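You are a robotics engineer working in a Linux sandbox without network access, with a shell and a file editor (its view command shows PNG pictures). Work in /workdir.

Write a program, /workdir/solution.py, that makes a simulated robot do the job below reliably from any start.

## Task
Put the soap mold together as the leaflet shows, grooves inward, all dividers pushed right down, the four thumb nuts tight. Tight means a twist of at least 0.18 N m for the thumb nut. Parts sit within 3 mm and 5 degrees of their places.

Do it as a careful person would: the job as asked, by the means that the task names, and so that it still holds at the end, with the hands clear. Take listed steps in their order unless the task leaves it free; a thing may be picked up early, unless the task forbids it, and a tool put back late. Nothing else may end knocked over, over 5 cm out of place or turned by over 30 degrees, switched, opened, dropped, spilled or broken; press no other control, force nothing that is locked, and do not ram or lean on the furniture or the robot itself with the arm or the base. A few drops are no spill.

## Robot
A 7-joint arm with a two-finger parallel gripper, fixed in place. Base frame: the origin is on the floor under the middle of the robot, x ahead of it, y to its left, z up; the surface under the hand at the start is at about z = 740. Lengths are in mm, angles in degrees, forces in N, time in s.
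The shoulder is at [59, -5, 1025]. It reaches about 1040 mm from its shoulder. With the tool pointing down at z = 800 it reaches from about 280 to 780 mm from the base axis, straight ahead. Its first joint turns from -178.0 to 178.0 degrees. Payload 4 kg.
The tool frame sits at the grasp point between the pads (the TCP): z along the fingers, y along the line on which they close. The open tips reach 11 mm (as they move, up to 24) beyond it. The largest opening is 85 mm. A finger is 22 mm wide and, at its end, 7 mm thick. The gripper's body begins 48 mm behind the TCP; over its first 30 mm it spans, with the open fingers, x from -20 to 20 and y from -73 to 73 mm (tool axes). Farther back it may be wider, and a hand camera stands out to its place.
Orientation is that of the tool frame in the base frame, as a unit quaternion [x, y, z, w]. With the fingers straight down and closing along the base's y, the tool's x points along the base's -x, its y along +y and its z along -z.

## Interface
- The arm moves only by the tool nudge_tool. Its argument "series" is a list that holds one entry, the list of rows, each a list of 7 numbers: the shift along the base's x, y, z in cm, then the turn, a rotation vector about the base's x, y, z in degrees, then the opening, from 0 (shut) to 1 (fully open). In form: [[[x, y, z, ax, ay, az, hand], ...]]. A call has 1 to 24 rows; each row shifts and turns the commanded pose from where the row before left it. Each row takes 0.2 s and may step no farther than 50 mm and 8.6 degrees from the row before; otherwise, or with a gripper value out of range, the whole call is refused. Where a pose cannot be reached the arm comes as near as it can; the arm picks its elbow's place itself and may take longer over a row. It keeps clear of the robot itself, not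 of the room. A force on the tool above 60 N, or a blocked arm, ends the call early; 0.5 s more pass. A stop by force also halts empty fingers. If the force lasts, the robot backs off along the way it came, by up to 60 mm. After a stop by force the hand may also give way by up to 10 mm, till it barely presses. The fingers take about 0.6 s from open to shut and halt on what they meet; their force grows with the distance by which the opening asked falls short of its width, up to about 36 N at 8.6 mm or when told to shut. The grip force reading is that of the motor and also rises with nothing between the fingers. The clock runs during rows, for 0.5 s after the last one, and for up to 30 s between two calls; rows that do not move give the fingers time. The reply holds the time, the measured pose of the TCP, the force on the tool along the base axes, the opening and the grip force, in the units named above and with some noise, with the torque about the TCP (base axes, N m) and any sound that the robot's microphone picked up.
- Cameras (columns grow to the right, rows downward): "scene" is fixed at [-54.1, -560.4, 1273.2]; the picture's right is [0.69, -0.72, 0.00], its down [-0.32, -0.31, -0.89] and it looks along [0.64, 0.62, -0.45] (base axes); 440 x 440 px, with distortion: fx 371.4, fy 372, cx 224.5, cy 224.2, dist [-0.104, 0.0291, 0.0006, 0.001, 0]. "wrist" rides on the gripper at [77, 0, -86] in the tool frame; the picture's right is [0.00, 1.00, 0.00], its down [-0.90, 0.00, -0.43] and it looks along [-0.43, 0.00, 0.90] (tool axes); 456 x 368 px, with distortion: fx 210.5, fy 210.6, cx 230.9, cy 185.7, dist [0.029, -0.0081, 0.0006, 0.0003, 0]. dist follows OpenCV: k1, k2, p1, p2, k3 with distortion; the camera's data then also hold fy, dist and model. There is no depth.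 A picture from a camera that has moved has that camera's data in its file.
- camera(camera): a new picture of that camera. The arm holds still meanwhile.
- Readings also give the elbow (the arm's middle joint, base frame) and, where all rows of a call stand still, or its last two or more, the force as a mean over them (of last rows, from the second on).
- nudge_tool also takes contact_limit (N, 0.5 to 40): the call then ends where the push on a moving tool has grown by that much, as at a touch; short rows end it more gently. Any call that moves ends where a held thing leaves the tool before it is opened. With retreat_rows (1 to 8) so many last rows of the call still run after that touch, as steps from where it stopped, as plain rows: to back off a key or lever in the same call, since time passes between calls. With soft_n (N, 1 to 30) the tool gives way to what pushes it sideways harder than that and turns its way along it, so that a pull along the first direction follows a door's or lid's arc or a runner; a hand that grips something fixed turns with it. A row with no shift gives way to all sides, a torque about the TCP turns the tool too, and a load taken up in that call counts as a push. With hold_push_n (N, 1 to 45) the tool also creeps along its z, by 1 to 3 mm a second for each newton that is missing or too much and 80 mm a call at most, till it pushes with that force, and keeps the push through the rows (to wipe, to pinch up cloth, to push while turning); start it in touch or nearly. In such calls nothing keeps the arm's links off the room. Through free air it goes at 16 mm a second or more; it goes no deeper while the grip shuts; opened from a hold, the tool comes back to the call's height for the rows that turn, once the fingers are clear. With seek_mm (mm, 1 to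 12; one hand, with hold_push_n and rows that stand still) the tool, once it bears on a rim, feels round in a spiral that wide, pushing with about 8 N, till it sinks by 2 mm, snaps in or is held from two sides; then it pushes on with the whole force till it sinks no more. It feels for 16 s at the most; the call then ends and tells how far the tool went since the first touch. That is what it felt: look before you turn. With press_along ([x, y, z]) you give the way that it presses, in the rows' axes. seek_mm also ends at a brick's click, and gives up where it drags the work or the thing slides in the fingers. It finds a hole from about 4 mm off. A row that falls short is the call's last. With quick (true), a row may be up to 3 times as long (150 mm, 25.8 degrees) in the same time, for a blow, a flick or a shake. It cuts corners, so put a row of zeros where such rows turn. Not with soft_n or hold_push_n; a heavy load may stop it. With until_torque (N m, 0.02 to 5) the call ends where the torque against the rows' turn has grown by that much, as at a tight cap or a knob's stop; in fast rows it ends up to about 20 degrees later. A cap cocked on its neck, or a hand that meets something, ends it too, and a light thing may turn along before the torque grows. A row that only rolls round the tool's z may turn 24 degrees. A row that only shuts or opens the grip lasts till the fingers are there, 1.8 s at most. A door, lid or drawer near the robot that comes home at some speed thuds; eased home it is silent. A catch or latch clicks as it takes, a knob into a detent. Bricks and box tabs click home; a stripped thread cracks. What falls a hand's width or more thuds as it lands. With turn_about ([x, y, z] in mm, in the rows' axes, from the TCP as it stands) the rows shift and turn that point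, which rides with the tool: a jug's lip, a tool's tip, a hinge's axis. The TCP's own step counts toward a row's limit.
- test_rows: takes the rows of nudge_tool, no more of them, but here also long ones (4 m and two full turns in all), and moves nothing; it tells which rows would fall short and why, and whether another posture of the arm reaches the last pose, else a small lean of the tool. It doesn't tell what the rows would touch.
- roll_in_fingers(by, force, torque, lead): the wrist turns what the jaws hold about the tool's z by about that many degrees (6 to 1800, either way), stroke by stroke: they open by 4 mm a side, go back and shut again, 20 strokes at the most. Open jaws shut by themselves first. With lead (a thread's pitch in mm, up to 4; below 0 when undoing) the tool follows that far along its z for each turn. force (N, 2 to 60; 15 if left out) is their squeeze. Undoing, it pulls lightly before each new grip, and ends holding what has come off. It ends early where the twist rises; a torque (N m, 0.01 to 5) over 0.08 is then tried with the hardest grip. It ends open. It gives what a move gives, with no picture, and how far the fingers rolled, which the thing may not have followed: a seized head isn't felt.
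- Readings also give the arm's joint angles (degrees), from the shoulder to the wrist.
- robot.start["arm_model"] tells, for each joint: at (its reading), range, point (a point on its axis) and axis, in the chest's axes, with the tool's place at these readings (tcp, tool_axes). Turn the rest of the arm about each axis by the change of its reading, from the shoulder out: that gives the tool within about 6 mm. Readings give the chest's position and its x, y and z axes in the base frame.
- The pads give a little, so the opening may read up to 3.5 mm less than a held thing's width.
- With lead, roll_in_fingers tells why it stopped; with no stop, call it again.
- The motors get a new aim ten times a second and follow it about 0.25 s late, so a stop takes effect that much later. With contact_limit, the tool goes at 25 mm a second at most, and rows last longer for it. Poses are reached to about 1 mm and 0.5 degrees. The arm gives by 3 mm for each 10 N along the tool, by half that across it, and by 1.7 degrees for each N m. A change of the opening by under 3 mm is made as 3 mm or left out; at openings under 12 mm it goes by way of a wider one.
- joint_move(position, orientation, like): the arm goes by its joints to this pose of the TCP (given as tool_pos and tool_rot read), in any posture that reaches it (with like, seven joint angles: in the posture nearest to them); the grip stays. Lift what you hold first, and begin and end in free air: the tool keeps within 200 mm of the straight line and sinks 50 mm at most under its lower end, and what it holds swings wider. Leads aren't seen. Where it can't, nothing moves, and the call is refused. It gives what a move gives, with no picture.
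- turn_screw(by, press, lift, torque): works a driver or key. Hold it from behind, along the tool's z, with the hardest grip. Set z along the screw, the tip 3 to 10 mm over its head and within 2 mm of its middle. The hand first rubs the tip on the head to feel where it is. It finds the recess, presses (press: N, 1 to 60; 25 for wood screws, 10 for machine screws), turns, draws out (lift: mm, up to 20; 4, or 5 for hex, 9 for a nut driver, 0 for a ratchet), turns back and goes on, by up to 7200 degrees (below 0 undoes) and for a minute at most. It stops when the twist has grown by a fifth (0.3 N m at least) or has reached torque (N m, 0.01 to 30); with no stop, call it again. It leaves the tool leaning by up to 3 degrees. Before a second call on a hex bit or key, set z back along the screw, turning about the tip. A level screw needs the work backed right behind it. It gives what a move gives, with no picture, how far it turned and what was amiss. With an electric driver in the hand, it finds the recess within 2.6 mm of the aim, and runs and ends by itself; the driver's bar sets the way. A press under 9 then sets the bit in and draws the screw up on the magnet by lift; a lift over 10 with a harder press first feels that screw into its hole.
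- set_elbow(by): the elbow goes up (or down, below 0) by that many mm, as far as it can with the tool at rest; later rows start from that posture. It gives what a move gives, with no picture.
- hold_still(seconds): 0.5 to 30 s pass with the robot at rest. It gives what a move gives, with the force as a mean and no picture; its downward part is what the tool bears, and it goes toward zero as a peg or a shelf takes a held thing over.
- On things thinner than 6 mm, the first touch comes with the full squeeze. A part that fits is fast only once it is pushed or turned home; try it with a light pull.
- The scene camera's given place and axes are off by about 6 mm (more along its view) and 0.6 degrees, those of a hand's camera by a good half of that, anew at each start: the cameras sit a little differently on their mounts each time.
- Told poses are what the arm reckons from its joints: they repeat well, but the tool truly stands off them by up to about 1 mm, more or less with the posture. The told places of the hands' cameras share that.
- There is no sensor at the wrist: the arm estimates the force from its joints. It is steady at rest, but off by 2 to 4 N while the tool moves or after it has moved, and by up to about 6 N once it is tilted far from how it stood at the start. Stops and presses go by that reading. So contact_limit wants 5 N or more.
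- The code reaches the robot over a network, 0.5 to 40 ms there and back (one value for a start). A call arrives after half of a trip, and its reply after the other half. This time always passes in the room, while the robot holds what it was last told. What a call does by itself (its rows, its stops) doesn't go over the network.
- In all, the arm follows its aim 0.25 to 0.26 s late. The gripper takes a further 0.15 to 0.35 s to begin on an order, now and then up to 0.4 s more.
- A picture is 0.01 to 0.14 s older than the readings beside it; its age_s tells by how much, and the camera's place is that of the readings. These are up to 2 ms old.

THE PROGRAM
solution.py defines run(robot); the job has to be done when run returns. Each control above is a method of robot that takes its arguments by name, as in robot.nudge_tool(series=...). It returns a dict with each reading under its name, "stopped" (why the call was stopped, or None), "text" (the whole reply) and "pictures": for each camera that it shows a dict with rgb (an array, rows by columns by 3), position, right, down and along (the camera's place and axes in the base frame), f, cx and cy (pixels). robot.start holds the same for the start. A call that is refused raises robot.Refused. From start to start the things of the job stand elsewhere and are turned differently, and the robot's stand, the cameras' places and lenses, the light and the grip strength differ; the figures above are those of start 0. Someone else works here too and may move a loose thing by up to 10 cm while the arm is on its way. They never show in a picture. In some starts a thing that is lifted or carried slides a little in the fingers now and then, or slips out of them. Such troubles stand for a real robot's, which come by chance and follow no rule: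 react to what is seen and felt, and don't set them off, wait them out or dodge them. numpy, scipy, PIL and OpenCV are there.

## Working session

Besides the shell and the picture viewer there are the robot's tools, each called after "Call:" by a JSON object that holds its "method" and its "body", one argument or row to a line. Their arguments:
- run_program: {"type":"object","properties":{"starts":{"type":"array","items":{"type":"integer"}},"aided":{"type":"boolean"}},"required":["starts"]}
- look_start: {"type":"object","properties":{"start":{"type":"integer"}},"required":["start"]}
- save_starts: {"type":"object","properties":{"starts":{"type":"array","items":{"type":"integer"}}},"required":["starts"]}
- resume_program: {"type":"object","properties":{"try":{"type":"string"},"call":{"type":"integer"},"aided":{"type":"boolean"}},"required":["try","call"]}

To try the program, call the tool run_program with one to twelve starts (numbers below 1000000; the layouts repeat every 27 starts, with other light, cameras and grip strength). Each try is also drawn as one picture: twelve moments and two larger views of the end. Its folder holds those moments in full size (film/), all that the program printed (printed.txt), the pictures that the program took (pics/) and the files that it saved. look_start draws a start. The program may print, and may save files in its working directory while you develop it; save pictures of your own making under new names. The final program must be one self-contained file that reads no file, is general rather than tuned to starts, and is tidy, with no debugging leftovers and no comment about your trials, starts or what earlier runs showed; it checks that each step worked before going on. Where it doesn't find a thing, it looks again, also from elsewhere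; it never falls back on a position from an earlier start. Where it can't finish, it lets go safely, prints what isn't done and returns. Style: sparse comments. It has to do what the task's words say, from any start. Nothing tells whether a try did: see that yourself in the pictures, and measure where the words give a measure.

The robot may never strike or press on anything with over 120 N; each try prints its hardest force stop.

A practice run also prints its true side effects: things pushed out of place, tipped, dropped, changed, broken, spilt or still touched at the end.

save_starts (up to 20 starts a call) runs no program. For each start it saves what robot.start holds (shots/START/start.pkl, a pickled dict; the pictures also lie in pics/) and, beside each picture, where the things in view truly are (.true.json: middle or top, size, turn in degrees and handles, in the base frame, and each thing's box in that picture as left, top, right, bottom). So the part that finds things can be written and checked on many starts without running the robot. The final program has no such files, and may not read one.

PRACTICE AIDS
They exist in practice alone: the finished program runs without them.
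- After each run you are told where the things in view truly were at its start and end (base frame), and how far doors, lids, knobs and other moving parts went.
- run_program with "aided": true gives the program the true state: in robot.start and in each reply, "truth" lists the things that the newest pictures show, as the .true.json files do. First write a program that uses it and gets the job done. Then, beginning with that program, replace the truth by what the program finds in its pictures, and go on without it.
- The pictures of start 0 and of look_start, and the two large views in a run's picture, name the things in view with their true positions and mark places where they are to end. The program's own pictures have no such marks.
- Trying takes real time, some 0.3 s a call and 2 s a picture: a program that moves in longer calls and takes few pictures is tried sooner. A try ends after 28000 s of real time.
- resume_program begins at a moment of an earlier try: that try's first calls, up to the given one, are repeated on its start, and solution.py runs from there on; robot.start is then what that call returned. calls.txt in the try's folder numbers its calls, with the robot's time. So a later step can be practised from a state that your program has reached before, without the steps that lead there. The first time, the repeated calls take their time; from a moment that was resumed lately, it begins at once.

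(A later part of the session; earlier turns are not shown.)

```bash
cd /workdir && cat src/20_vision.py
```

```text
# ---------------------------------------------------------------- edge fitting

VIEW_ERROR = np.array([0.3, 0.3, 0.3, 0.05, 0.05, 0.05])
FIXED = np.zeros(6)


def tip_length(opening):
    """How far the fingertips reach beyond the TCP at this opening."""
    return float(np.interp(opening, [0, 20, 40, 60, 85], [24.3, 23.6, 21.8, 18.4, 11.0]))


def gripper_shape(opening):
    s, y, tip = Shape('gripper', 0, 0, 0), opening / 2, tip_length(opening)
    for side in (-1, 1):
        s.box(-13.5, 13.5, *sorted((side * (y - 1.5), side * (y + 11))), -50, tip + 2)
        s.box(-13.5, 13.5, *sorted((side * (y - 1.5), side * (y + 19))), -50, tip - 12)
        s.box(-22, 22, *sorted((side * (y - 6), side * 85)), -100, tip - 36)
    s.box(-22, 22, -55, 55, -120, -46)
    return s


class Part:
    def __init__(self, shape, T):
        self.shape, self.T = shape, T
        self.support, self.seen, self.spread = 0.0, 0, np.full(6, np.inf)
        self.merit, self.slack = 0.0, FIXED


class View:
    """A wrist picture, taken with the hand at `hand` and the camera at `mount` on the hand."""

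    def __init__(self, picture, hand, opening, mount):
        self.hand, self.mount, self.carried = hand, mount, []
        self.focal = np.array([picture['f'], picture.get('fy', picture['f'])])
        self.centre = np.array([picture['cx'], picture['cy']])
        self.dist = np.array(picture.get('dist', np.zeros(5)), float)
        self.rgb = np.asarray(picture['rgb'], np.float32)
        self.gripper = gripper_shape(opening)
        self.soft = cv2.GaussianBlur(self.rgb, (3, 3), 0.6)

    @property
    def eye(self):
        return self.hand @ self.mount

    def project(self, points):
        """Pixels of these points, and which of them lie in the picture."""
        c = apply(inv(self.eye), points)
        depth = np.maximum(c[..., 2], 1.0)
        x, y = np.clip(c[..., 0] / depth, -1.5, 1.5), np.clip(c[..., 1] / depth, -1.5, 1.5)
        k1, k2, p1, p2, k3 = self.dist
        r = x * x + y * y
        g = 1 + r * (k1 + r * (k2 + r * k3))
        uv = np.stack([x * g + 2 * p1 * x * y + p2 * (r + 2 * x * x),
                       y * g + p1 * (r + 2 * y * y) + 2 * p2 * x * y], -1) * self.focal + self.centre
        size = np.array(self.rgb.shape[1::-1])
        return uv, (c[..., 2] > 25) & (uv > 4).all(-1) & (uv < size - 5).all(-1)

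    def hidden(self, points, parts):
        eye, out = self.eye[:3, 3], np.zeros(len(points), bool)
        for shape, T in [(p.shape, p.T) for p in parts + self.carried] + [(self.gripper, self.hand)] if len(points) else ():
            start, ends = (eye - T[:3, 3]) @ T[:3, :3], (points - T[:3, 3]) @ T[:3, :3]
            low, high = shape.boxes[:, 0] + 0.1, shape.boxes[:, 1] - 0.1
            if ((np.maximum(start, ends.max(0)) < low.min(0)) | (np.minimum(start, ends.min(0)) > high.max(0))).any():
                continue
            ray = (ends - start + 1e-9).T[:, None]
            a, b = (low - start).T[..., None] / ray, (high - start).T[..., None] / ray
            enter, leave = np.minimum(a, b).max(0), np.maximum(a, b).min(0)
            out |= ((enter < leave) & (enter < 1) & (leave > 0)).any(0)
        return out

    def colours(self, points, parts):
        """The colours at those of the points that are in sight."""
        uv, seen = self.project(points)
        u, v = np.round(uv[seen & ~self.hidden(points, parts)]).astype(int).T
        return self.soft[v, u]

    def outline(self, part, scene):
        """The part's visible edge points: own coordinates, directions, pixels and pixel normals."""
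        s, eye = part.shape, apply(inv(part.T), self.eye[:3, 3])
        points, tangents = [s.points], [s.tangents]
        for x, y, radius, z0, z1 in s.barrels:
            across = np.cross(unit(np.array([x - eye[0], y - eye[1], 0])), Z) * radius
            axis = np.linspace((x, y, z0), (x, y, z1), 6)
            points += [axis - across, axis + across]
            tangents += [np.tile(Z, (12, 1))]
        points, tangents = np.vstack(points), np.vstack(tangents)
        world = apply(part.T, points)
        uv, keep = self.project(world)
        keep[keep] = ~self.hidden(world[keep], [part] + [p for p in scene if p is not part])
        points, tangents, uv = points[keep], tangents[keep], uv[keep]
        along = self.project(apply(part.T, points + 0.2 * tangents))[0] - uv
        keep = np.linalg.norm(along, axis=1) > 0.03
        return points[keep], tangents[keep], uv[keep], unit(along[keep])[:, ::-1] * [1, -1]

    def edges(self, uv, normal, reach):
        """Offset and relative strength of the colour edge nearest to each pixel along its normal."""
        steps = np.arange(-reach - 2, reach + 2.01, 0.5)
        along = normal[:, ::-1] * [-1, 1]
        profile = 0
        for side in (-1, 0, 1):
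            at = (uv + side * along)[:, None] + normal[:, None] * steps[:, None]
            profile = profile + cv2.remap(self.rgb, at.astype(np.float32), None, cv2.INTER_CUBIC,
                                          borderMode=cv2.BORDER_REPLICATE) / 3
        slope = 2 * np.linalg.norm(gaussian_filter1d(profile, 1.3, axis=1, order=1, mode='nearest'), axis=2)
        peak = (slope >= np.roll(slope, 1, 1)) & (slope > np.roll(slope, -1, 1)) & (np.abs(steps) <= reach)
        merit = np.minimum(slope, 30) * peak * np.exp(-(steps / reach) ** 2)
        i, k = np.clip(merit.argmax(1), 1, len(steps) - 2), np.arange(len(uv))
        a, b, c = slope[k, i - 1], slope[k, i], slope[k, i + 1]
        offset = steps[i] + 0.25 * np.clip((a - c) / np.minimum(a - 2 * b + c, -1e-6), -1, 1)
        return offset, b * peak[k, i] / (3 + 0.02 * profile[k, i].mean(1))


def crowded(uv, normal):
    """Edge points that lie too near to a parallel edge to be told from it."""
    d = uv[:, None] - uv[None]
    across = np.abs((d * normal[:, None]).sum(2))
    return ((across > 0.5) & (across < 2.8) & ((d ** 2).sum(2) < 36) & (np.abs(normal @ normal.T) > 0.98)).any(1)


def twist(x):
    return pose(x[:3], turn(x[3:]))


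def untwist(T):
    return np.r_[T[:3, 3], rotvec(T)]


def lever(gradient, points):
    return np.c_[gradient, np.radians(np.cross(points, gradient))]


def fit(views, parts, slack, scene=(), reaches=(6, 4, 2.5, 2, 1.5, 1.5), view_error=VIEW_ERROR, mount_error=FIXED):
    """Moves the parts (and the views, a little) until the model edges lie on the pictures' edges.

    slack holds the deviations to expect of a part along and about its own axes. With mount_error
    the camera's mount, which all views share, is corrected as well.
    """
    scene = list(parts) + [p for p in scene if p not in parts]
    n, m = len(parts), len(views)
    sigma = np.r_[np.broadcast_to(slack, (n, 6)).ravel(), np.tile(view_error, m), mount_error] + 1e-4
    first, told, mount = [p.T for p in parts], [v.hand for v in views], views[0].mount
    told_mount = mount.copy()
    for reach in reaches:
        found = []
        for j, view in enumerate(views):
            for i, part in enumerate(parts):
                points, tangents, uv, normal = view.outline(part, scene)
                if len(points):
                    offset, strength = view.edges(uv, normal, reach)
                    found.append((i, j, points, np.abs(tangents).argmax(1), normal, uv + normal * offset[:, None],
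                                  np.where(crowded(uv, normal), 0.1, 1), strength))
        for _ in range(3):
            state = np.concatenate([untwist(inv(a) @ p.T) for a, p in zip(first, parts)]
                                   + [untwist(inv(a) @ v.hand) for a, v in zip(told, views)]
                                   + [untwist(inv(told_mount) @ mount)])
            H, g = np.diag(sigma ** -2), state / sigma ** 2
            seen, good = np.zeros((n, 3)), np.zeros((n, 3))
            for i, j, points, axis, normal, edge, weight, strength in found:
                view, T = views[j], parts[i].T
                world = apply(T, points)
                miss = ((view.project(world)[0] - edge) * normal).sum(1)
                c = apply(inv(view.eye), world)
                slope = np.c_[normal, -(normal * c[:, :2]).sum(1) / c[:, 2]] * view.focal[0] / c[:, 2:]
                out = slope @ view.eye[:3, :3].T
                J = np.c_[lever(out @ T[:3, :3], points),
                          -lever(out @ view.hand[:3, :3], apply(inv(view.hand), world)), -lever(slope, c)]
                w = weight * np.clip(strength - 0.6, 0, 1.5) / (1 + (miss / max(0.3, reach / 4)) ** 2) ** 2 / 0.24
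                at = np.r_[6 * i:6 * i + 6, 6 * (n + j):6 * (n + j) + 6, 6 * (n + m):6 * (n + m) + 6]
                H[np.ix_(at, at)] += J.T @ (J * w[:, None])
                g[at] += J.T @ (w * miss)
                seen[i] += np.bincount(axis, weight, 3)
                good[i] += np.bincount(axis, weight * (np.abs(miss) < 0.75) * (strength > 0.8), 3)
            step = -np.linalg.solve(H, g).reshape(-1, 6)
            mount[:] = mount @ twist(step[-1])
            for part, x in zip(parts, step):
                part.T = part.T @ twist(x)
            for view, x in zip(views, step[n:]):
                view.hand = view.hand @ twist(x)
    spread = np.sqrt(np.diag(np.linalg.inv(H))).reshape(-1, 6)
    for i, part in enumerate(parts):
        share = np.sqrt(seen[i]) + 1e-6
        part.seen, part.spread = int(seen[i].sum()), spread[i]
        part.support = float((good[i] / share).sum() / share.sum())
```

```bash
cd /workdir && cat src/30_search.py
```

```text
# ---------------------------------------------------------------- searching

CELL = 2.0
WORK_AREA = (280.0, -600.0, 960.0, 800.0)
# log(green / red), log(blue / green), least and greatest brightness
COLOURS = {BASE: (-0.02, -0.04, 150, 999), SIDE: (-0.38, -0.47, 45, 170), END: (-0.38, -0.47, 45, 170),
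           LONG: (-0.01, -0.03, 110, 999), CROSS: (0.16, 0.07, 70, 999), BATTEN: (-0.28, -0.23, 25, 190),
           NUT: (0.0, 0.0, 0, 100)}


def likeness(rgb, shape):
    warm, yellow, darkest, lightest = COLOURS[shape]
    r, g, b = cv2.split(cv2.log(rgb + 4))
    light = rgb.mean(2)
    return (np.exp(-((g - r - warm) / 0.16) ** 2 - ((b - g - yellow) / 0.18) ** 2)
            * np.clip(np.minimum(light - darkest, lightest - light) / 20 + 1, 0, 1))


class Plan:
    """The views laid into one level plane: where they agree on edges and on a part's colour."""

    def __init__(self, views, shape, z, area):
        self.corner = np.array(area[:2])
        x, y = np.meshgrid(*[np.arange(a, b, 4 * CELL) + 2 * CELL for a, b in zip(area, area[2:])], indexing='ij')
        grid, size = np.stack([x, y, 0 * x + z], -1), (4 * x.shape[1], 4 * x.shape[0])
        total, count = np.zeros((3, *size[::-1]), np.float32), 1e-3
        for view in views:
            uv, seen = view.project(grid)
            seen[seen] = ~view.hidden(grid[seen], [])
            if not seen.any():
                continue
            seen = cv2.resize(seen.astype(np.float32), size) > 0.9
            rgb = cv2.remap(view.soft, cv2.resize(uv.astype(np.float32), size), None, cv2.INTER_LINEAR)
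            gx, gy = (cv2.Sobel(cv2.log(rgb + 12), -1, *d, scale=1 / 8) for d in ((0, 1), (1, 0)))
            xx, yy, xy = (cv2.GaussianBlur(cv2.transform(m, np.ones((1, 3))), (3, 3), 0)
                          for m in (gx * gx, gy * gy, gx * gy))
            total += np.array([(yy - xx) / (xx + yy + 0.004), -2 * xy / (xx + yy + 0.004), likeness(rgb, shape)]) * seen
            count = count + seen.astype(np.float32)
        self.margin = int((shape.length / 2 + 30) / CELL)
        self.cos, self.sin, self.colour = np.pad(total / count, [(0, 0)] + [(self.margin,) * 2] * 2, 'edge')
        self.size = total.shape[1:]

    def mean(self, layer, offsets):
        """For each cell, the mean of the layer at these offsets from it."""
        out = np.zeros(self.size, np.float32)
        for i, j in np.round(np.asarray(offsets) / CELL).astype(int) + self.margin:
            out += layer[i:i + self.size[0], j:j + self.size[1]]
        return out / len(offsets)

    def peaks(self, score, count, least, apart):
        for _ in range(count):
            cell = np.unravel_index(score.argmax(), score.shape)
            if score[cell] < least:
                return
            yield cell, self.corner + (np.array(cell) + 0.5) * CELL
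            cv2.circle(score, (int(cell[1]), int(cell[0])), int(apart / CELL), 0, -1)

    def rectangles(self, length, width, count):
        """Middles and headings of the best matches to a rectangle."""
        along, across = np.linspace(-0.5, 0.5, 10) * (length - 8), np.array([-0.3, 0.3]) * width
        flanks = [(u, s * width / 2) for u in along for s in (-1, 1)]
        tips = [(s * length / 2, v) for v in across for s in (-1, 1)]
        beyond = [(s * (length / 2 + 10), v) for v in across for s in (-1, 1)]
        face = [(u, across[i % 2] * (width > 8)) for i, u in enumerate(along)]
        best, yaws = np.zeros(self.size, np.float32), np.zeros(self.size, np.float32)
        for yaw in np.linspace(0, 180, int(length / 3), endpoint=False):
            R, a = turn(Z * yaw)[:2, :2].T, np.radians(2 * yaw)
            edge = self.cos * np.float32(np.cos(a)) + self.sin * np.float32(np.sin(a))
            score = (np.maximum(self.mean(edge, flanks @ R) - 0.15 * self.mean(edge, tips @ R), 0)
                     * (self.mean(self.colour, face @ R) - 0.15 * self.mean(self.colour, beyond @ R)))
            yaws[score > best] = yaw
            best = np.maximum(best, score)
        return [(*xy, yaws[cell]) for cell, xy in self.peaks(best, count, 0.12, 24)]

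    def discs(self, radius, count):
        ring = np.c_[np.cos(np.arange(12) * np.pi / 6), np.sin(np.arange(12) * np.pi / 6)]
        inside = self.mean(self.colour, np.r_[ring[::2] * 0.4 * radius, ring * 0.7 * radius])
        score = inside - 1.2 * self.mean(self.colour, ring * (radius + 12))
        return [(*xy, 0.0) for _, xy in self.peaks(score, count, 0.2, 1.7 * radius)]


HALF_TURN = flat(0, 0, 0, 180)
# rough height of the top of a loose part, and how loosely it may lie (mm and degrees)
RESTING = {SIDE: (792.0, (6, 6, 5, 2, 2, 3)), END: (793.0, (6, 6, 4, 1.5, 1.5, 3)),
           LONG: (794.0, (6, 3, 2, 1, 1, 3)), CROSS: (794.0, (6, 3, 2, 1, 1, 3)),
           BATTEN: (755.0, (8, 8, 6, 12, 4, 4)), NUT: (760.0, (5, 5, 6, 20, 20, 0))}


def around(point, reach):
    return (point[0] - reach, point[1] - reach, point[0] + reach, point[1] + reach)


def middle(part):
    return apply(part.T, (0, 0, part.shape.height / 2))


def gap(points, part):
    """Distances of these points from the part's bulk."""
    local, boxes = apply(inv(part.T), points)[..., None, :], part.shape.boxes
    return np.linalg.norm(np.maximum(np.maximum(boxes[:, 0] - local, local - boxes[:, 1]), 0), axis=-1).min(-1)


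def spine(part):
    return apply(part.T, np.linspace((-0.45, 0, 0.5), (0.45, 0, 0.5), 15) * (part.shape.length, 0, part.shape.height))


def overlap(a, b):
    return (gap(spine(a) + 3 * Z, b) < 0.25 * a.shape.width + 1).sum() > 1


def fallen(part):
    return part.shape is not NUT and tilt_of(part.T) > 20


def about_middle(shape, vector):
    return pose(Z * shape.height / 2, turn(vector)) @ flat(0, 0, -shape.height / 2)


def ways_round(part):
    """The poses of a part that differ only in where its grooves or slots are."""
    turns = {SIDE: [Z], END: [Z], LONG: [X], CROSS: [X]}.get(part.shape, [])
    return [part.T] + [part.T @ about_middle(part.shape, 180 * axis) for axis in turns]


def nut_rests(nut, views, floor):
    """For each way in which a nut may lie about here, the pose that best fills the nut-coloured patches.

    Gives that pose, its slack and a merit.
    """
    centre, half, play = middle(nut), 24, 12
    cells = np.moveaxis(np.mgrid[-half - play:half + play + 1, -half - play:half + play + 1, 0:1][..., 0], 0, -1) + centre
    patches = []
    for view in views:
        uv, seen = view.project(cells)
        seen[seen] = ~view.hidden(cells[seen], [])
        if seen[half + play, half + play]:
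            rgb = cv2.remap(view.soft, uv.astype(np.float32), None, cv2.INTER_LINEAR)
            patch = np.maximum(likeness(rgb, NUT), np.clip((45 - rgb.mean(2)) / 15, 0, 0.5)) - 0.5
            patches.append((view.eye[:3, 3], (patch * seen).astype(np.float32)))
    ring = np.c_[np.cos(np.arange(16) * np.pi / 8), np.sin(np.arange(16) * np.pi / 8), np.zeros(16)]
    # blur takes about a millimetre off a patch
    drums = [np.r_[ring * (r - 1) + Z * (z + 1), ring * (r - 1) + Z * (NUT_H - 1)] for r, z in ((COLLAR_R, 0), (NUT_R, COLLAR_H))]

    def match(height, way, tilt):
        T, score = pose((*centre[:2], height), turn(Z * way) @ turn(Y * tilt)) @ flat(0, 0, -NUT_H / 2), np.zeros((1, 1))
        for eye, patch in patches:
            mask = np.zeros((2 * half + 1,) * 2, np.uint8)
            for rays in (apply(T, drum) - eye for drum in drums):
                shadow = (eye + rays * (centre[2] - eye[2]) / rays[:, 2:] - centre)[:, 1::-1] + half
                cv2.fillConvexPoly(mask, cv2.convexHull(np.int32(16 * shadow)), 1, shift=4)
            score = score + cv2.matchTemplate(patch, mask.astype(np.float32), cv2.TM_CCORR) / (len(patches) * np.pi * NUT_R ** 2)
        return score.max(), shifted(T, (*np.subtract(np.unravel_index(score.argmax(), score.shape), play), 0))

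    levels = {floor(centre[:2] + 10 * r[:2]) for r in ring[::4]}
    ways = [([(z + NUT_H / 2, 0, tilt) for z in levels], (2, 2, 0.2, 0.3, 0.3, 0), 0.11) for tilt in (0, 180)]
    ways += [([(z + NUT_R - 0.3, quarter + way, 90) for z in levels for way in range(-45, 45, 15)], (0.3, 2, 2, 8, 1, 0), 0.11)
             for quarter in range(0, 360, 90)]
    ways += [([(min(levels) + 9 + tilt / 15, way, abs(over - tilt)) for tilt in (20, 42) for way in range(0, 360, 45)],
              (3, 3, 3, 15, 15, 0), 0) for over in (0, 180)]
    rests = [(*max((match(*w) for w in poses), key=lambda m: m[0]), slack, bonus) for poses, slack, bonus in ways]
    best = max(r[0] for r in rests)
    return [(T, slack, bonus + 3 * (score - best)) for score, T, slack, bonus in rests]


def refine(part, views, scene, floor):
    """Fits a loose part, trying the ways round that a rough search can't tell apart."""
    shape, tries = part.shape, []
    slack = RESTING[shape][1] if tilt_of(part.T) < 3 or shape is BATTEN else (5, 5, 5, 6, 4, 4)
    starts = [(T, slack, -0.1 * (tilt_of(T) > 150)) for T in ways_round(part)]
    for T, slack, merit in nut_rests(part, views, floor) if shape is NUT else starts:
        tries.append(Part(shape, T))
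        fit(views, tries[-1:], slack, scene, (4, 2.5, 1.5, 1.5), FIXED)
        tries[-1].slack, tries[-1].merit = slack, tries[-1].support + merit
        log('      try', describe(tries[-1]), '%.2f' % merit) if VERBOSE else 0  #DBG
    return max(tries, key=lambda p: p.merit)


def find_fallen(shape, views, area, scene):
    """The likeliest part of this shape in the area, in whatever way it has come to lie; may be none."""
    plain, size = slab(shape.name, shape.length, shape.width, shape.height), (0, shape.width, shape.height)

    def fitted(model, T, slack, reaches):
        part = Part(model, T)
        fit(views, [part], slack, scene, reaches, FIXED)
        colours = np.vstack([v.colours(spine(part), scene) for v in views] + [np.zeros((1, 3), np.float32)])
        if apply(part.T, model.points)[:, 2].min() > TABLE_Z - 4 and not any(overlap(part, p) for p in scene):
            part.merit = (part.support * np.sqrt(min(1, part.seen / (1.5 * shape.length + 60)))
                          * min(1, 0.4 + likeness(colours[None], shape).mean()))
        return part

    tries = []
    for z in (755, 770, 790, 810, 830):
        plan = Plan(views, shape, z, area)
        for rolls in ((90, 50, -50), (0, 30, -30)):
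            for x, y, yaw in plan.rectangles(shape.length, np.abs(turn(X * max(rolls[0], 20))[1]) @ size, 3):
                for roll, pitch in product(rolls, (0, -13, 13) if z > 760 else (0,)):
                    T = flat(x, y, z - 0.4 * np.abs(turn(X * roll)[2]) @ size - shape.height / 2, yaw)
                    T = T @ about_middle(shape, Y * pitch) @ about_middle(shape, X * roll)
                    tries.append(fitted(plain, T, (10, 10, 10, 20, 8, 8), (9, 6, 4, 2.5, 1.5)))
    if not tries:
        return []
    best = Part(shape, max(tries, key=lambda p: p.merit).T)
    if tilt_of(best.T) > 90:
        best.T = best.T @ about_middle(shape, 180 * X)
    best = max((fitted(shape, T @ flat(x, 0, 0), (10, 5, 5, 6, 4, 4), (6, 4, 2.5, 1.5, 1.5))
                for T in ways_round(best) for x in (0, -14, 14, -28, 28)), key=lambda p: p.merit)
    log('    fallen', describe(best), '%.2f' % best.merit)  #DBG
    return [best] if best.merit > 0.45 else []


def find(shape, views, area, scene, floor, count, any_way=False):
    """The likeliest loose parts of this shape in the area, the best first. Nothing in scene is found."""
    z = RESTING[shape][0]
    plan = Plan(views, shape, z, area)
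    known = sum(p.shape is shape for p in scene)
    guesses = (plan.discs(NUT_R, count + known + 4) if shape is NUT
               else plan.rectangles(shape.length, shape.width, count + known + 3))
    guesses = [Part(shape, flat(x, y, z - shape.height, yaw)) for x, y, yaw in guesses]
    found = []

    def admit(part):
        rivals = [p for p in found if overlap(part, p) or overlap(p, part)]
        if all(part.merit > p.merit for p in rivals):
            found[:] = [p for p in found if p not in rivals] + [part]

    for rank, part in enumerate(g for g in guesses if not any(overlap(g, p) for p in scene)):
        part = refine(part, views, scene + [p for p in found if not overlap(part, p)], floor)
        part.merit = part.support - rank * (0.1 if shape is NUT else 0.02)
        log('    cand', describe(part))  #DBG
        if part.support > 0.4 and part.seen > 25 and not any(overlap(part, p) for p in scene):
            admit(part)
    sure = [p for p in found if p.support > 0.75]
    if any_way and shape is not NUT and len(sure) < count:
        for part in find_fallen(shape, views, area, scene + sure):
            admit(part)
    return sorted(found, key=lambda p: -p.merit)[:count]


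def merged(parts):
    """One rigid part, in the frame of the first, for parts that stand square to it."""
    whole = Shape('mold', 300.0, 204.0, STUD_TOP)
    for part in parts:
        T, s = inv(parts[0].T) @ part.T, part.shape
        whole.add(apply(T, s.points), s.tangents @ T[:3, :3].T)
        whole.barrels += [(*apply(T, (x, y, 0))[:2], r, z0 + T[2, 3], z1 + T[2, 3]) for x, y, r, z0, z1 in s.barrels]
        boxes = np.sort(apply(T, s.boxes), axis=1)
        whole.boxes = np.r_[whole.boxes, boxes + [[0.3], [-0.3]]]
    return Part(whole, parts[0].T)
```

```bash
cd /workdir && cat src/40_arm.py src/45_grasp.py
```

```text
# ---------------------------------------------------------------- arm

DOWN = np.diag([1.0, -1.0, -1.0])
SHOULDER = np.array([60.0, 0.0, 1025.0])
UPPER_ARM, FOREARM, WRIST_TO_TCP = 420.8, 314.3, 309.5
FULL_OPENING, WRIST_BEND = 85.0, 112.0
ROW_UNITS = np.array([10, 10, 10, 1, 1, 1])
OUT_OF_REACH = 'the arm fell short'


class Trouble(Exception):
    """A step did not work."""


class Dropped(Trouble):
    """A part has left the fingers."""


def aim(p, side=0.0, lean=0.0):
    """A hand pose pointing down with its camera toward heading `side`, leaning toward the camera."""
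    return pose(p, turn(Z * side) @ turn(-Y * lean) @ DOWN)


def wrist_of(T):
    return T[:3, 3] - WRIST_TO_TCP * T[:3, 2] - SHOULDER


def lean_and_roll(T):
    """The hand's lean as a rotation vector, and its roll measured from the arm's own heading."""
    axis = np.cross(-Z, T[:3, 2])
    lean = unit(axis) * np.degrees(np.arctan2(norm(axis), -T[2, 2]))
    return lean, wrap(heading(turn(-lean) @ T[:3, 0]) - heading(wrist_of(T)))


def elbow_angles(w):
    """The upper arm's angle from upright and the elbow's bend for this place of the wrist."""
    d = min(norm(w), UPPER_ARM + FOREARM - 1)
    bend = 180 - np.degrees(np.arccos((UPPER_ARM ** 2 + FOREARM ** 2 - d * d) / (2 * UPPER_ARM * FOREARM)))
    lift = np.degrees(np.arccos((UPPER_ARM ** 2 + d * d - FOREARM ** 2) / (2 * UPPER_ARM * d)))
    return 90 - np.degrees(np.arcsin(w[2] / norm(w))) - lift, bend


def reachable(T, stretch=726.0):
    w = wrist_of(T)
    if not (255 < norm(w) < stretch and norm(w[:2]) > 150):
        return False
    slope = np.radians(sum(elbow_angles(w)))
    forearm = np.r_[np.sin(slope) * unit(w[:2]), np.cos(slope)]
    return forearm @ T[:3, 2] > np.cos(np.radians(WRIST_BEND)) and abs(lean_and_roll(T)[1]) < 160 - 50 * abs(T[2, 1])


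def elbow_up(T):
    """Joint angles near those that reach T with the elbow on top."""
    w = wrist_of(T)
    (upper, bend), (lean, roll) = elbow_angles(w), lean_and_roll(T)
    return [float(a) for a in (heading(w), upper, 0, bend, 0, 180 - upper - bend - norm(lean), roll)]


def difference(A, B):
    return np.r_[B[:3, 3] - A[:3, 3], rotvec(B[:3, :3] @ A[:3, :3].T)]


def between(A, B, step, angle=8.0):
    """Poses from A to B, easing in and out; the wrist never rolls through its stop."""
    (lean_a, roll_a), (lean_b, roll_b) = lean_and_roll(A), lean_and_roll(B)
    side_a, side_b = roll_a + heading(wrist_of(A)), roll_b + heading(wrist_of(B))
    size = max(norm(B[:3, 3] - A[:3, 3]) / step, (norm(lean_b - lean_a) + abs(side_b - side_a)) / angle)
    count = max(1, int(np.ceil(size)))
    paces = np.r_[0.5, np.ones(count - 1), 0.5] if count > 1 else np.ones(1)
    return [pose(A[:3, 3] + s * (B[:3, 3] - A[:3, 3]),
                 turn(lean_a + s * (lean_b - lean_a)) @ turn(Z * (side_a + s * (side_b - side_a))) @ DOWN)
            for s in np.cumsum(paces) / paces.sum()]


class Arm:
    def __init__(self, robot):
        self.robot, self.reading = robot, robot.start
        self.asked = FULL_OPENING
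        self.aimed = self.T
        picture = robot.start['pictures']['wrist']
        u, _, vt = np.linalg.svd(np.array([picture[k] for k in ('right', 'down', 'along')], float).T)
        self.mount = inv(self.T) @ pose(picture['position'], u @ vt)

    @property
    def T(self):
        return pose(self.reading['tool_pos'], Rotation.from_quat(self.reading['tool_rot']).as_matrix())

    @property
    def opening(self):
        return self.reading['grip_width']

    @property
    def force(self):
        return np.array(self.reading['contact_force'])

    def look(self):
        return View(self.robot.camera(camera='wrist')['pictures']['wrist'], self.T, self.opening, self.mount)

    def follow(self, path, **options):
        """Runs through these poses, one a row; tells why the arm was stopped, if it was."""
        for i in range(0, len(path), 24):
            rows = []
            for T in path[i:i + 24]:
                row = np.round(difference(self.aimed, T) / ROW_UNITS, 2)
                self.aimed = pose(self.aimed[:3, 3] + 10 * row[:3], turn(row[3:]) @ self.aimed[:3, :3])
                rows.append([float(v) for v in (*row, self.asked / FULL_OPENING)])
            self.reading = self.robot.nudge_tool(series=[rows], **options)
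            stop = self.reading['stopped'] or ('out of reach' in self.reading['text'] and OUT_OF_REACH)
            if stop:
                self.aimed = self.T
                if 'left the tool' in stop:
                    raise Dropped('a part slipped out of the fingers')
                return stop
        return None

    def move(self, *goals, step=45.0, **options):
        path = [self.aimed]
        for goal in goals:
            path += between(path[-1], goal, step)
        return self.follow(path[1:], **options)

    def slide(self, by, step=45.0, **options):
        return self.move(shifted(self.aimed, by), step=step, **options)

    def grip(self, opening):
        self.asked = float(np.clip(opening, 0, FULL_OPENING))
        self.follow([self.aimed])

    def spin(self, by):
        """Turns the hand on the spot, to the left as seen from above."""
        start = self.aimed
        return self.follow([start @ flat(0, 0, 0, -a) for a in np.linspace(0, by, int(abs(by) / 8) + 2)[1:]])

    def roll(self, by, torque):
        """Screws what is between the fingers and unwinds the wrist; gives the angle rolled and why it stopped."""
        self.reading = self.robot.roll_in_fingers(by=by, force=15, torque=torque, lead=float(np.sign(by)))
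        self.aimed, self.asked = self.T, self.opening
        rolled, stop, wrist = (self.reading[key] for key in ('fingers rolled', 'stopped', 'joint angles'))
        log('  roll', by, rolled, stop, self.T[:3, 3], lean_and_roll(self.T)[1], wrist)  #DBG
        self.spin(np.clip(wrist[6], -100, 100) - wrist[6])
        return rolled, stop

    def unfold(self, T):
        """Goes to T by the joints, into the posture with the elbow on top."""
        self.reading = self.robot.joint_move(
            position=[float(v) for v in T[:3, 3]], like=elbow_up(T),
            orientation=[float(v) for v in Rotation.from_matrix(T[:3, :3]).as_quat()])
        self.aimed = self.T if self.reading['stopped'] else T



# ---------------------------------------------------------------- grasps and viewpoints

FINGER_HALF_WIDTH = 11.0
TRAVEL_Z = 915.0
NUT_LEANS, SKEWS = (0, 15, 30, 45, 55, -15, -28), (0, 15, -15, 28, -28, 40, -40)
# the hand's pose in a part's frame before and after the pads have squared the part, and the opening that it needs
Grasp = namedtuple('Grasp', 'hand squared opening cost')


def hand_bulk(opening):
    s, y, tip = Shape('hand', 0, 0, 0), opening / 2, tip_length(opening) - 1
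    for side in (-1, 1):
        s.box(-11, 11, *sorted((side * y, side * (y + 7.5))), -50, tip)
        s.box(-11, 11, *sorted((side * y, side * (y + 16))), -50, tip - 16)
        s.box(-20, 20, *sorted((side * y, side * max(52, y + 31))), -80, tip - 38)
    s.box(-20, 20, -52, 52, -80, -48)
    s.box(-46, 46, -46, 46, -200, -78)
    s.box(46, 98, -30, 30, -125, -70)
    return s


def clearance(hand, opening, parts):
    """How near the hand comes to the table and these parts."""
    bulk = Part(hand_bulk(opening), hand)
    corners = apply(hand, [(b[i, 0], b[j, 1], b[1, 2]) for b in bulk.shape.boxes for i in (0, 1) for j in (0, 1)])
    near = [p for p in parts if gap(hand[:3, 3], p) < 130]
    return min([corners[:, 2].min() - TABLE_Z] + [gap(corners, p).min() for p in near]
               + [gap(apply(p.T, p.shape.points), bulk).min() for p in near])


def grasp(shape, offset, side, lean, depth, skew=0.0):
    """The hand's pose in the part's frame, with the lowest fingertip corner `depth` under its top."""
    a, tip = np.radians(lean), tip_length(shape.width) - 1
    z = shape.height - depth + tip * np.cos(a) + FINGER_HALF_WIDTH * abs(np.sin(a))
    back = np.tan(a) * (z - shape.height + depth / 2)
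    return flat(0, 0, 0, side) @ flat(offset, 0, 0, skew) @ aim((-back, 0, z), 0, lean)


def top_grasps(shape, skews=(0,)):
    """Grasps of a standing part; fingers that come askew turn it as they shut."""
    offsets = {SIDE: (35, 0, -35), BATTEN: (0, -30, 30, -55, 55)}.get(shape, (0,))
    depths = (8.5, 7, 5.5, 4) if shape is BATTEN else (32, 26, 20)
    leans = (0, 10, 20, -10) if shape is CROSS else (0, 10, 20, 30, 40, 50, -10, -20)
    for side, lean, offset, depth, skew in product((0, 180), leans, offsets, depths, skews):
        cost = abs(lean) * (1 if lean > 0 else 2) + 0.3 * abs(offset - offsets[0]) + 40 * (1 - depth / depths[0]) + abs(skew)
        a = np.radians(abs(skew))
        yield Grasp(grasp(shape, offset, side, lean, depth, skew), grasp(shape, offset, side, lean, depth),
                    (shape.width + 2 * FINGER_HALF_WIDTH * np.sin(a)) / np.cos(a), cost)


def face_grasps(part):
    """Grasps of a fallen part by its faces; fingers that come more steeply raise its top as they shut."""
    shape = part.shape
    for side, lean, offset, depth, cant in product((0, 180), (0, 25, -25), (0, 20, -20, 35, -35, 50, -50), (24, 15), (0, 12, 24)):
        G = grasp(shape, offset, side, lean, depth)
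        yield Grasp(pose(R=turn(-X * np.copysign(cant, part.T[2, 1]))) @ G, G,
                    shape.width + 2 * shape.height * np.sin(np.radians(cant)),
                    0.6 * abs(lean) + 0.3 * abs(offset) + 2 * (24 - depth) + cant)


def edge_grasps(part):
    """Grasps of a lying part from above, by its long edges."""
    shape, size = part.shape, (0, part.shape.width, part.shape.height)
    up = unit(part.T[2, :3] * [0, 1, 1])
    if abs(up[2]) > 0.55:
        return
    frame = pose(Z * shape.height / 2, np.c_[X, np.cross(up, X), up])
    span, height = np.abs(frame[:3, 1:3].T) @ size
    for side, lean, offset in product((0, 180), (0, 15, 30, -15), (0, 30, -30, 55, -55)):
        G = frame @ flat(0, 0, -height / 2) @ grasp(Shape(shape.name, shape.length, span, height), offset, side, lean, height - 3)
        yield Grasp(G, G, span, 2 * abs(lean) + 0.2 * abs(offset))


def laid_flat(part):
    """The part's pose on a level place, with the face up that is up now and its top toward -y."""
    shape = part.shape
    return pose(Z * shape.width / 2, turn(X * 90)) @ flat(0, 0, -shape.height / 2, 180 * (part.T[2, 1] < 0))


def span_of(shape, G):
    """A part's size between the pads."""
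    return float(np.abs(G[:3, 1]) @ (shape.length, shape.width, shape.height))


def way_out(part, hand):
    """The way in which open fingers come off a part."""
    out = unit(np.cross(part.T[:3, 0], hand[:3, 1]))
    return Z if part.shape is NUT else -np.sign(out @ hand[:3, 2]) * out


def nut_grasp(nut, way, lean, depth):
    """The hand around a nut's head, with the lowest fingertip corner `depth` under the head's middle."""
    a, sign = np.radians(abs(lean)) + 1e-6, np.copysign(1, lean)
    ahead = sign * (min(5 / np.tan(a), 2 * FINGER_HALF_WIDTH * np.cos(a)) - 5 * np.tan(a)) / 2
    corner = apply(nut.T, Z * (COLLAR_H + NUT_H) / 2) - turn(Z * way) @ (ahead, 0, depth)
    return aim(corner, way, lean) @ flat(sign * FINGER_HALF_WIDTH, 0, 1 - tip_length(NUT.width))


def unrest(grip, lean):
    """How far from upright a held nut comes to lie if let go with this lean; on its rim is halfway."""
    tilt = tilt_of(aim((0, 0, 0), 0, lean) @ grip)
    return (tilt if tilt < 58 else 100 + 4 * abs(tilt - 92)) + 0.2 * abs(lean)


def raised(T, z):
    """T lifted to z, and drawn toward the robot as far as the arm's reach demands."""
    T = shifted(T, Z * max(0.0, z - T[2, 3]))
    while norm(wrist_of(T)) > 724:
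        T = shifted(T, -5 * unit(wrist_of(T) * [1, 1, 0]))
    return T


def vantage(point, eye_z, mount, leans=(25, 35, 15, 45, 5, 55, -5)):
    """A hand pose from which the camera, at height eye_z, sees the point clear of the fingers."""
    side = 0.6 * heading(point)
    for lean in leans:
        eye = np.r_[point[:2], eye_z] - (eye_z - point[2]) * np.tan(np.radians(lean - 14)) * (turn(Z * side) @ X)
        T = aim((0, 0, 0), side, lean)
        T = shifted(T, eye - T[:3, :3] @ mount[:3, 3])
        if reachable(T):
            return T
    if norm(point[:2]) > 500:
        return raised(aim(np.r_[point[:2], eye_z - 110], side, max(leans)), 0)
    return aim(np.r_[360 * unit(point[:2]), eye_z - 90], side)
```

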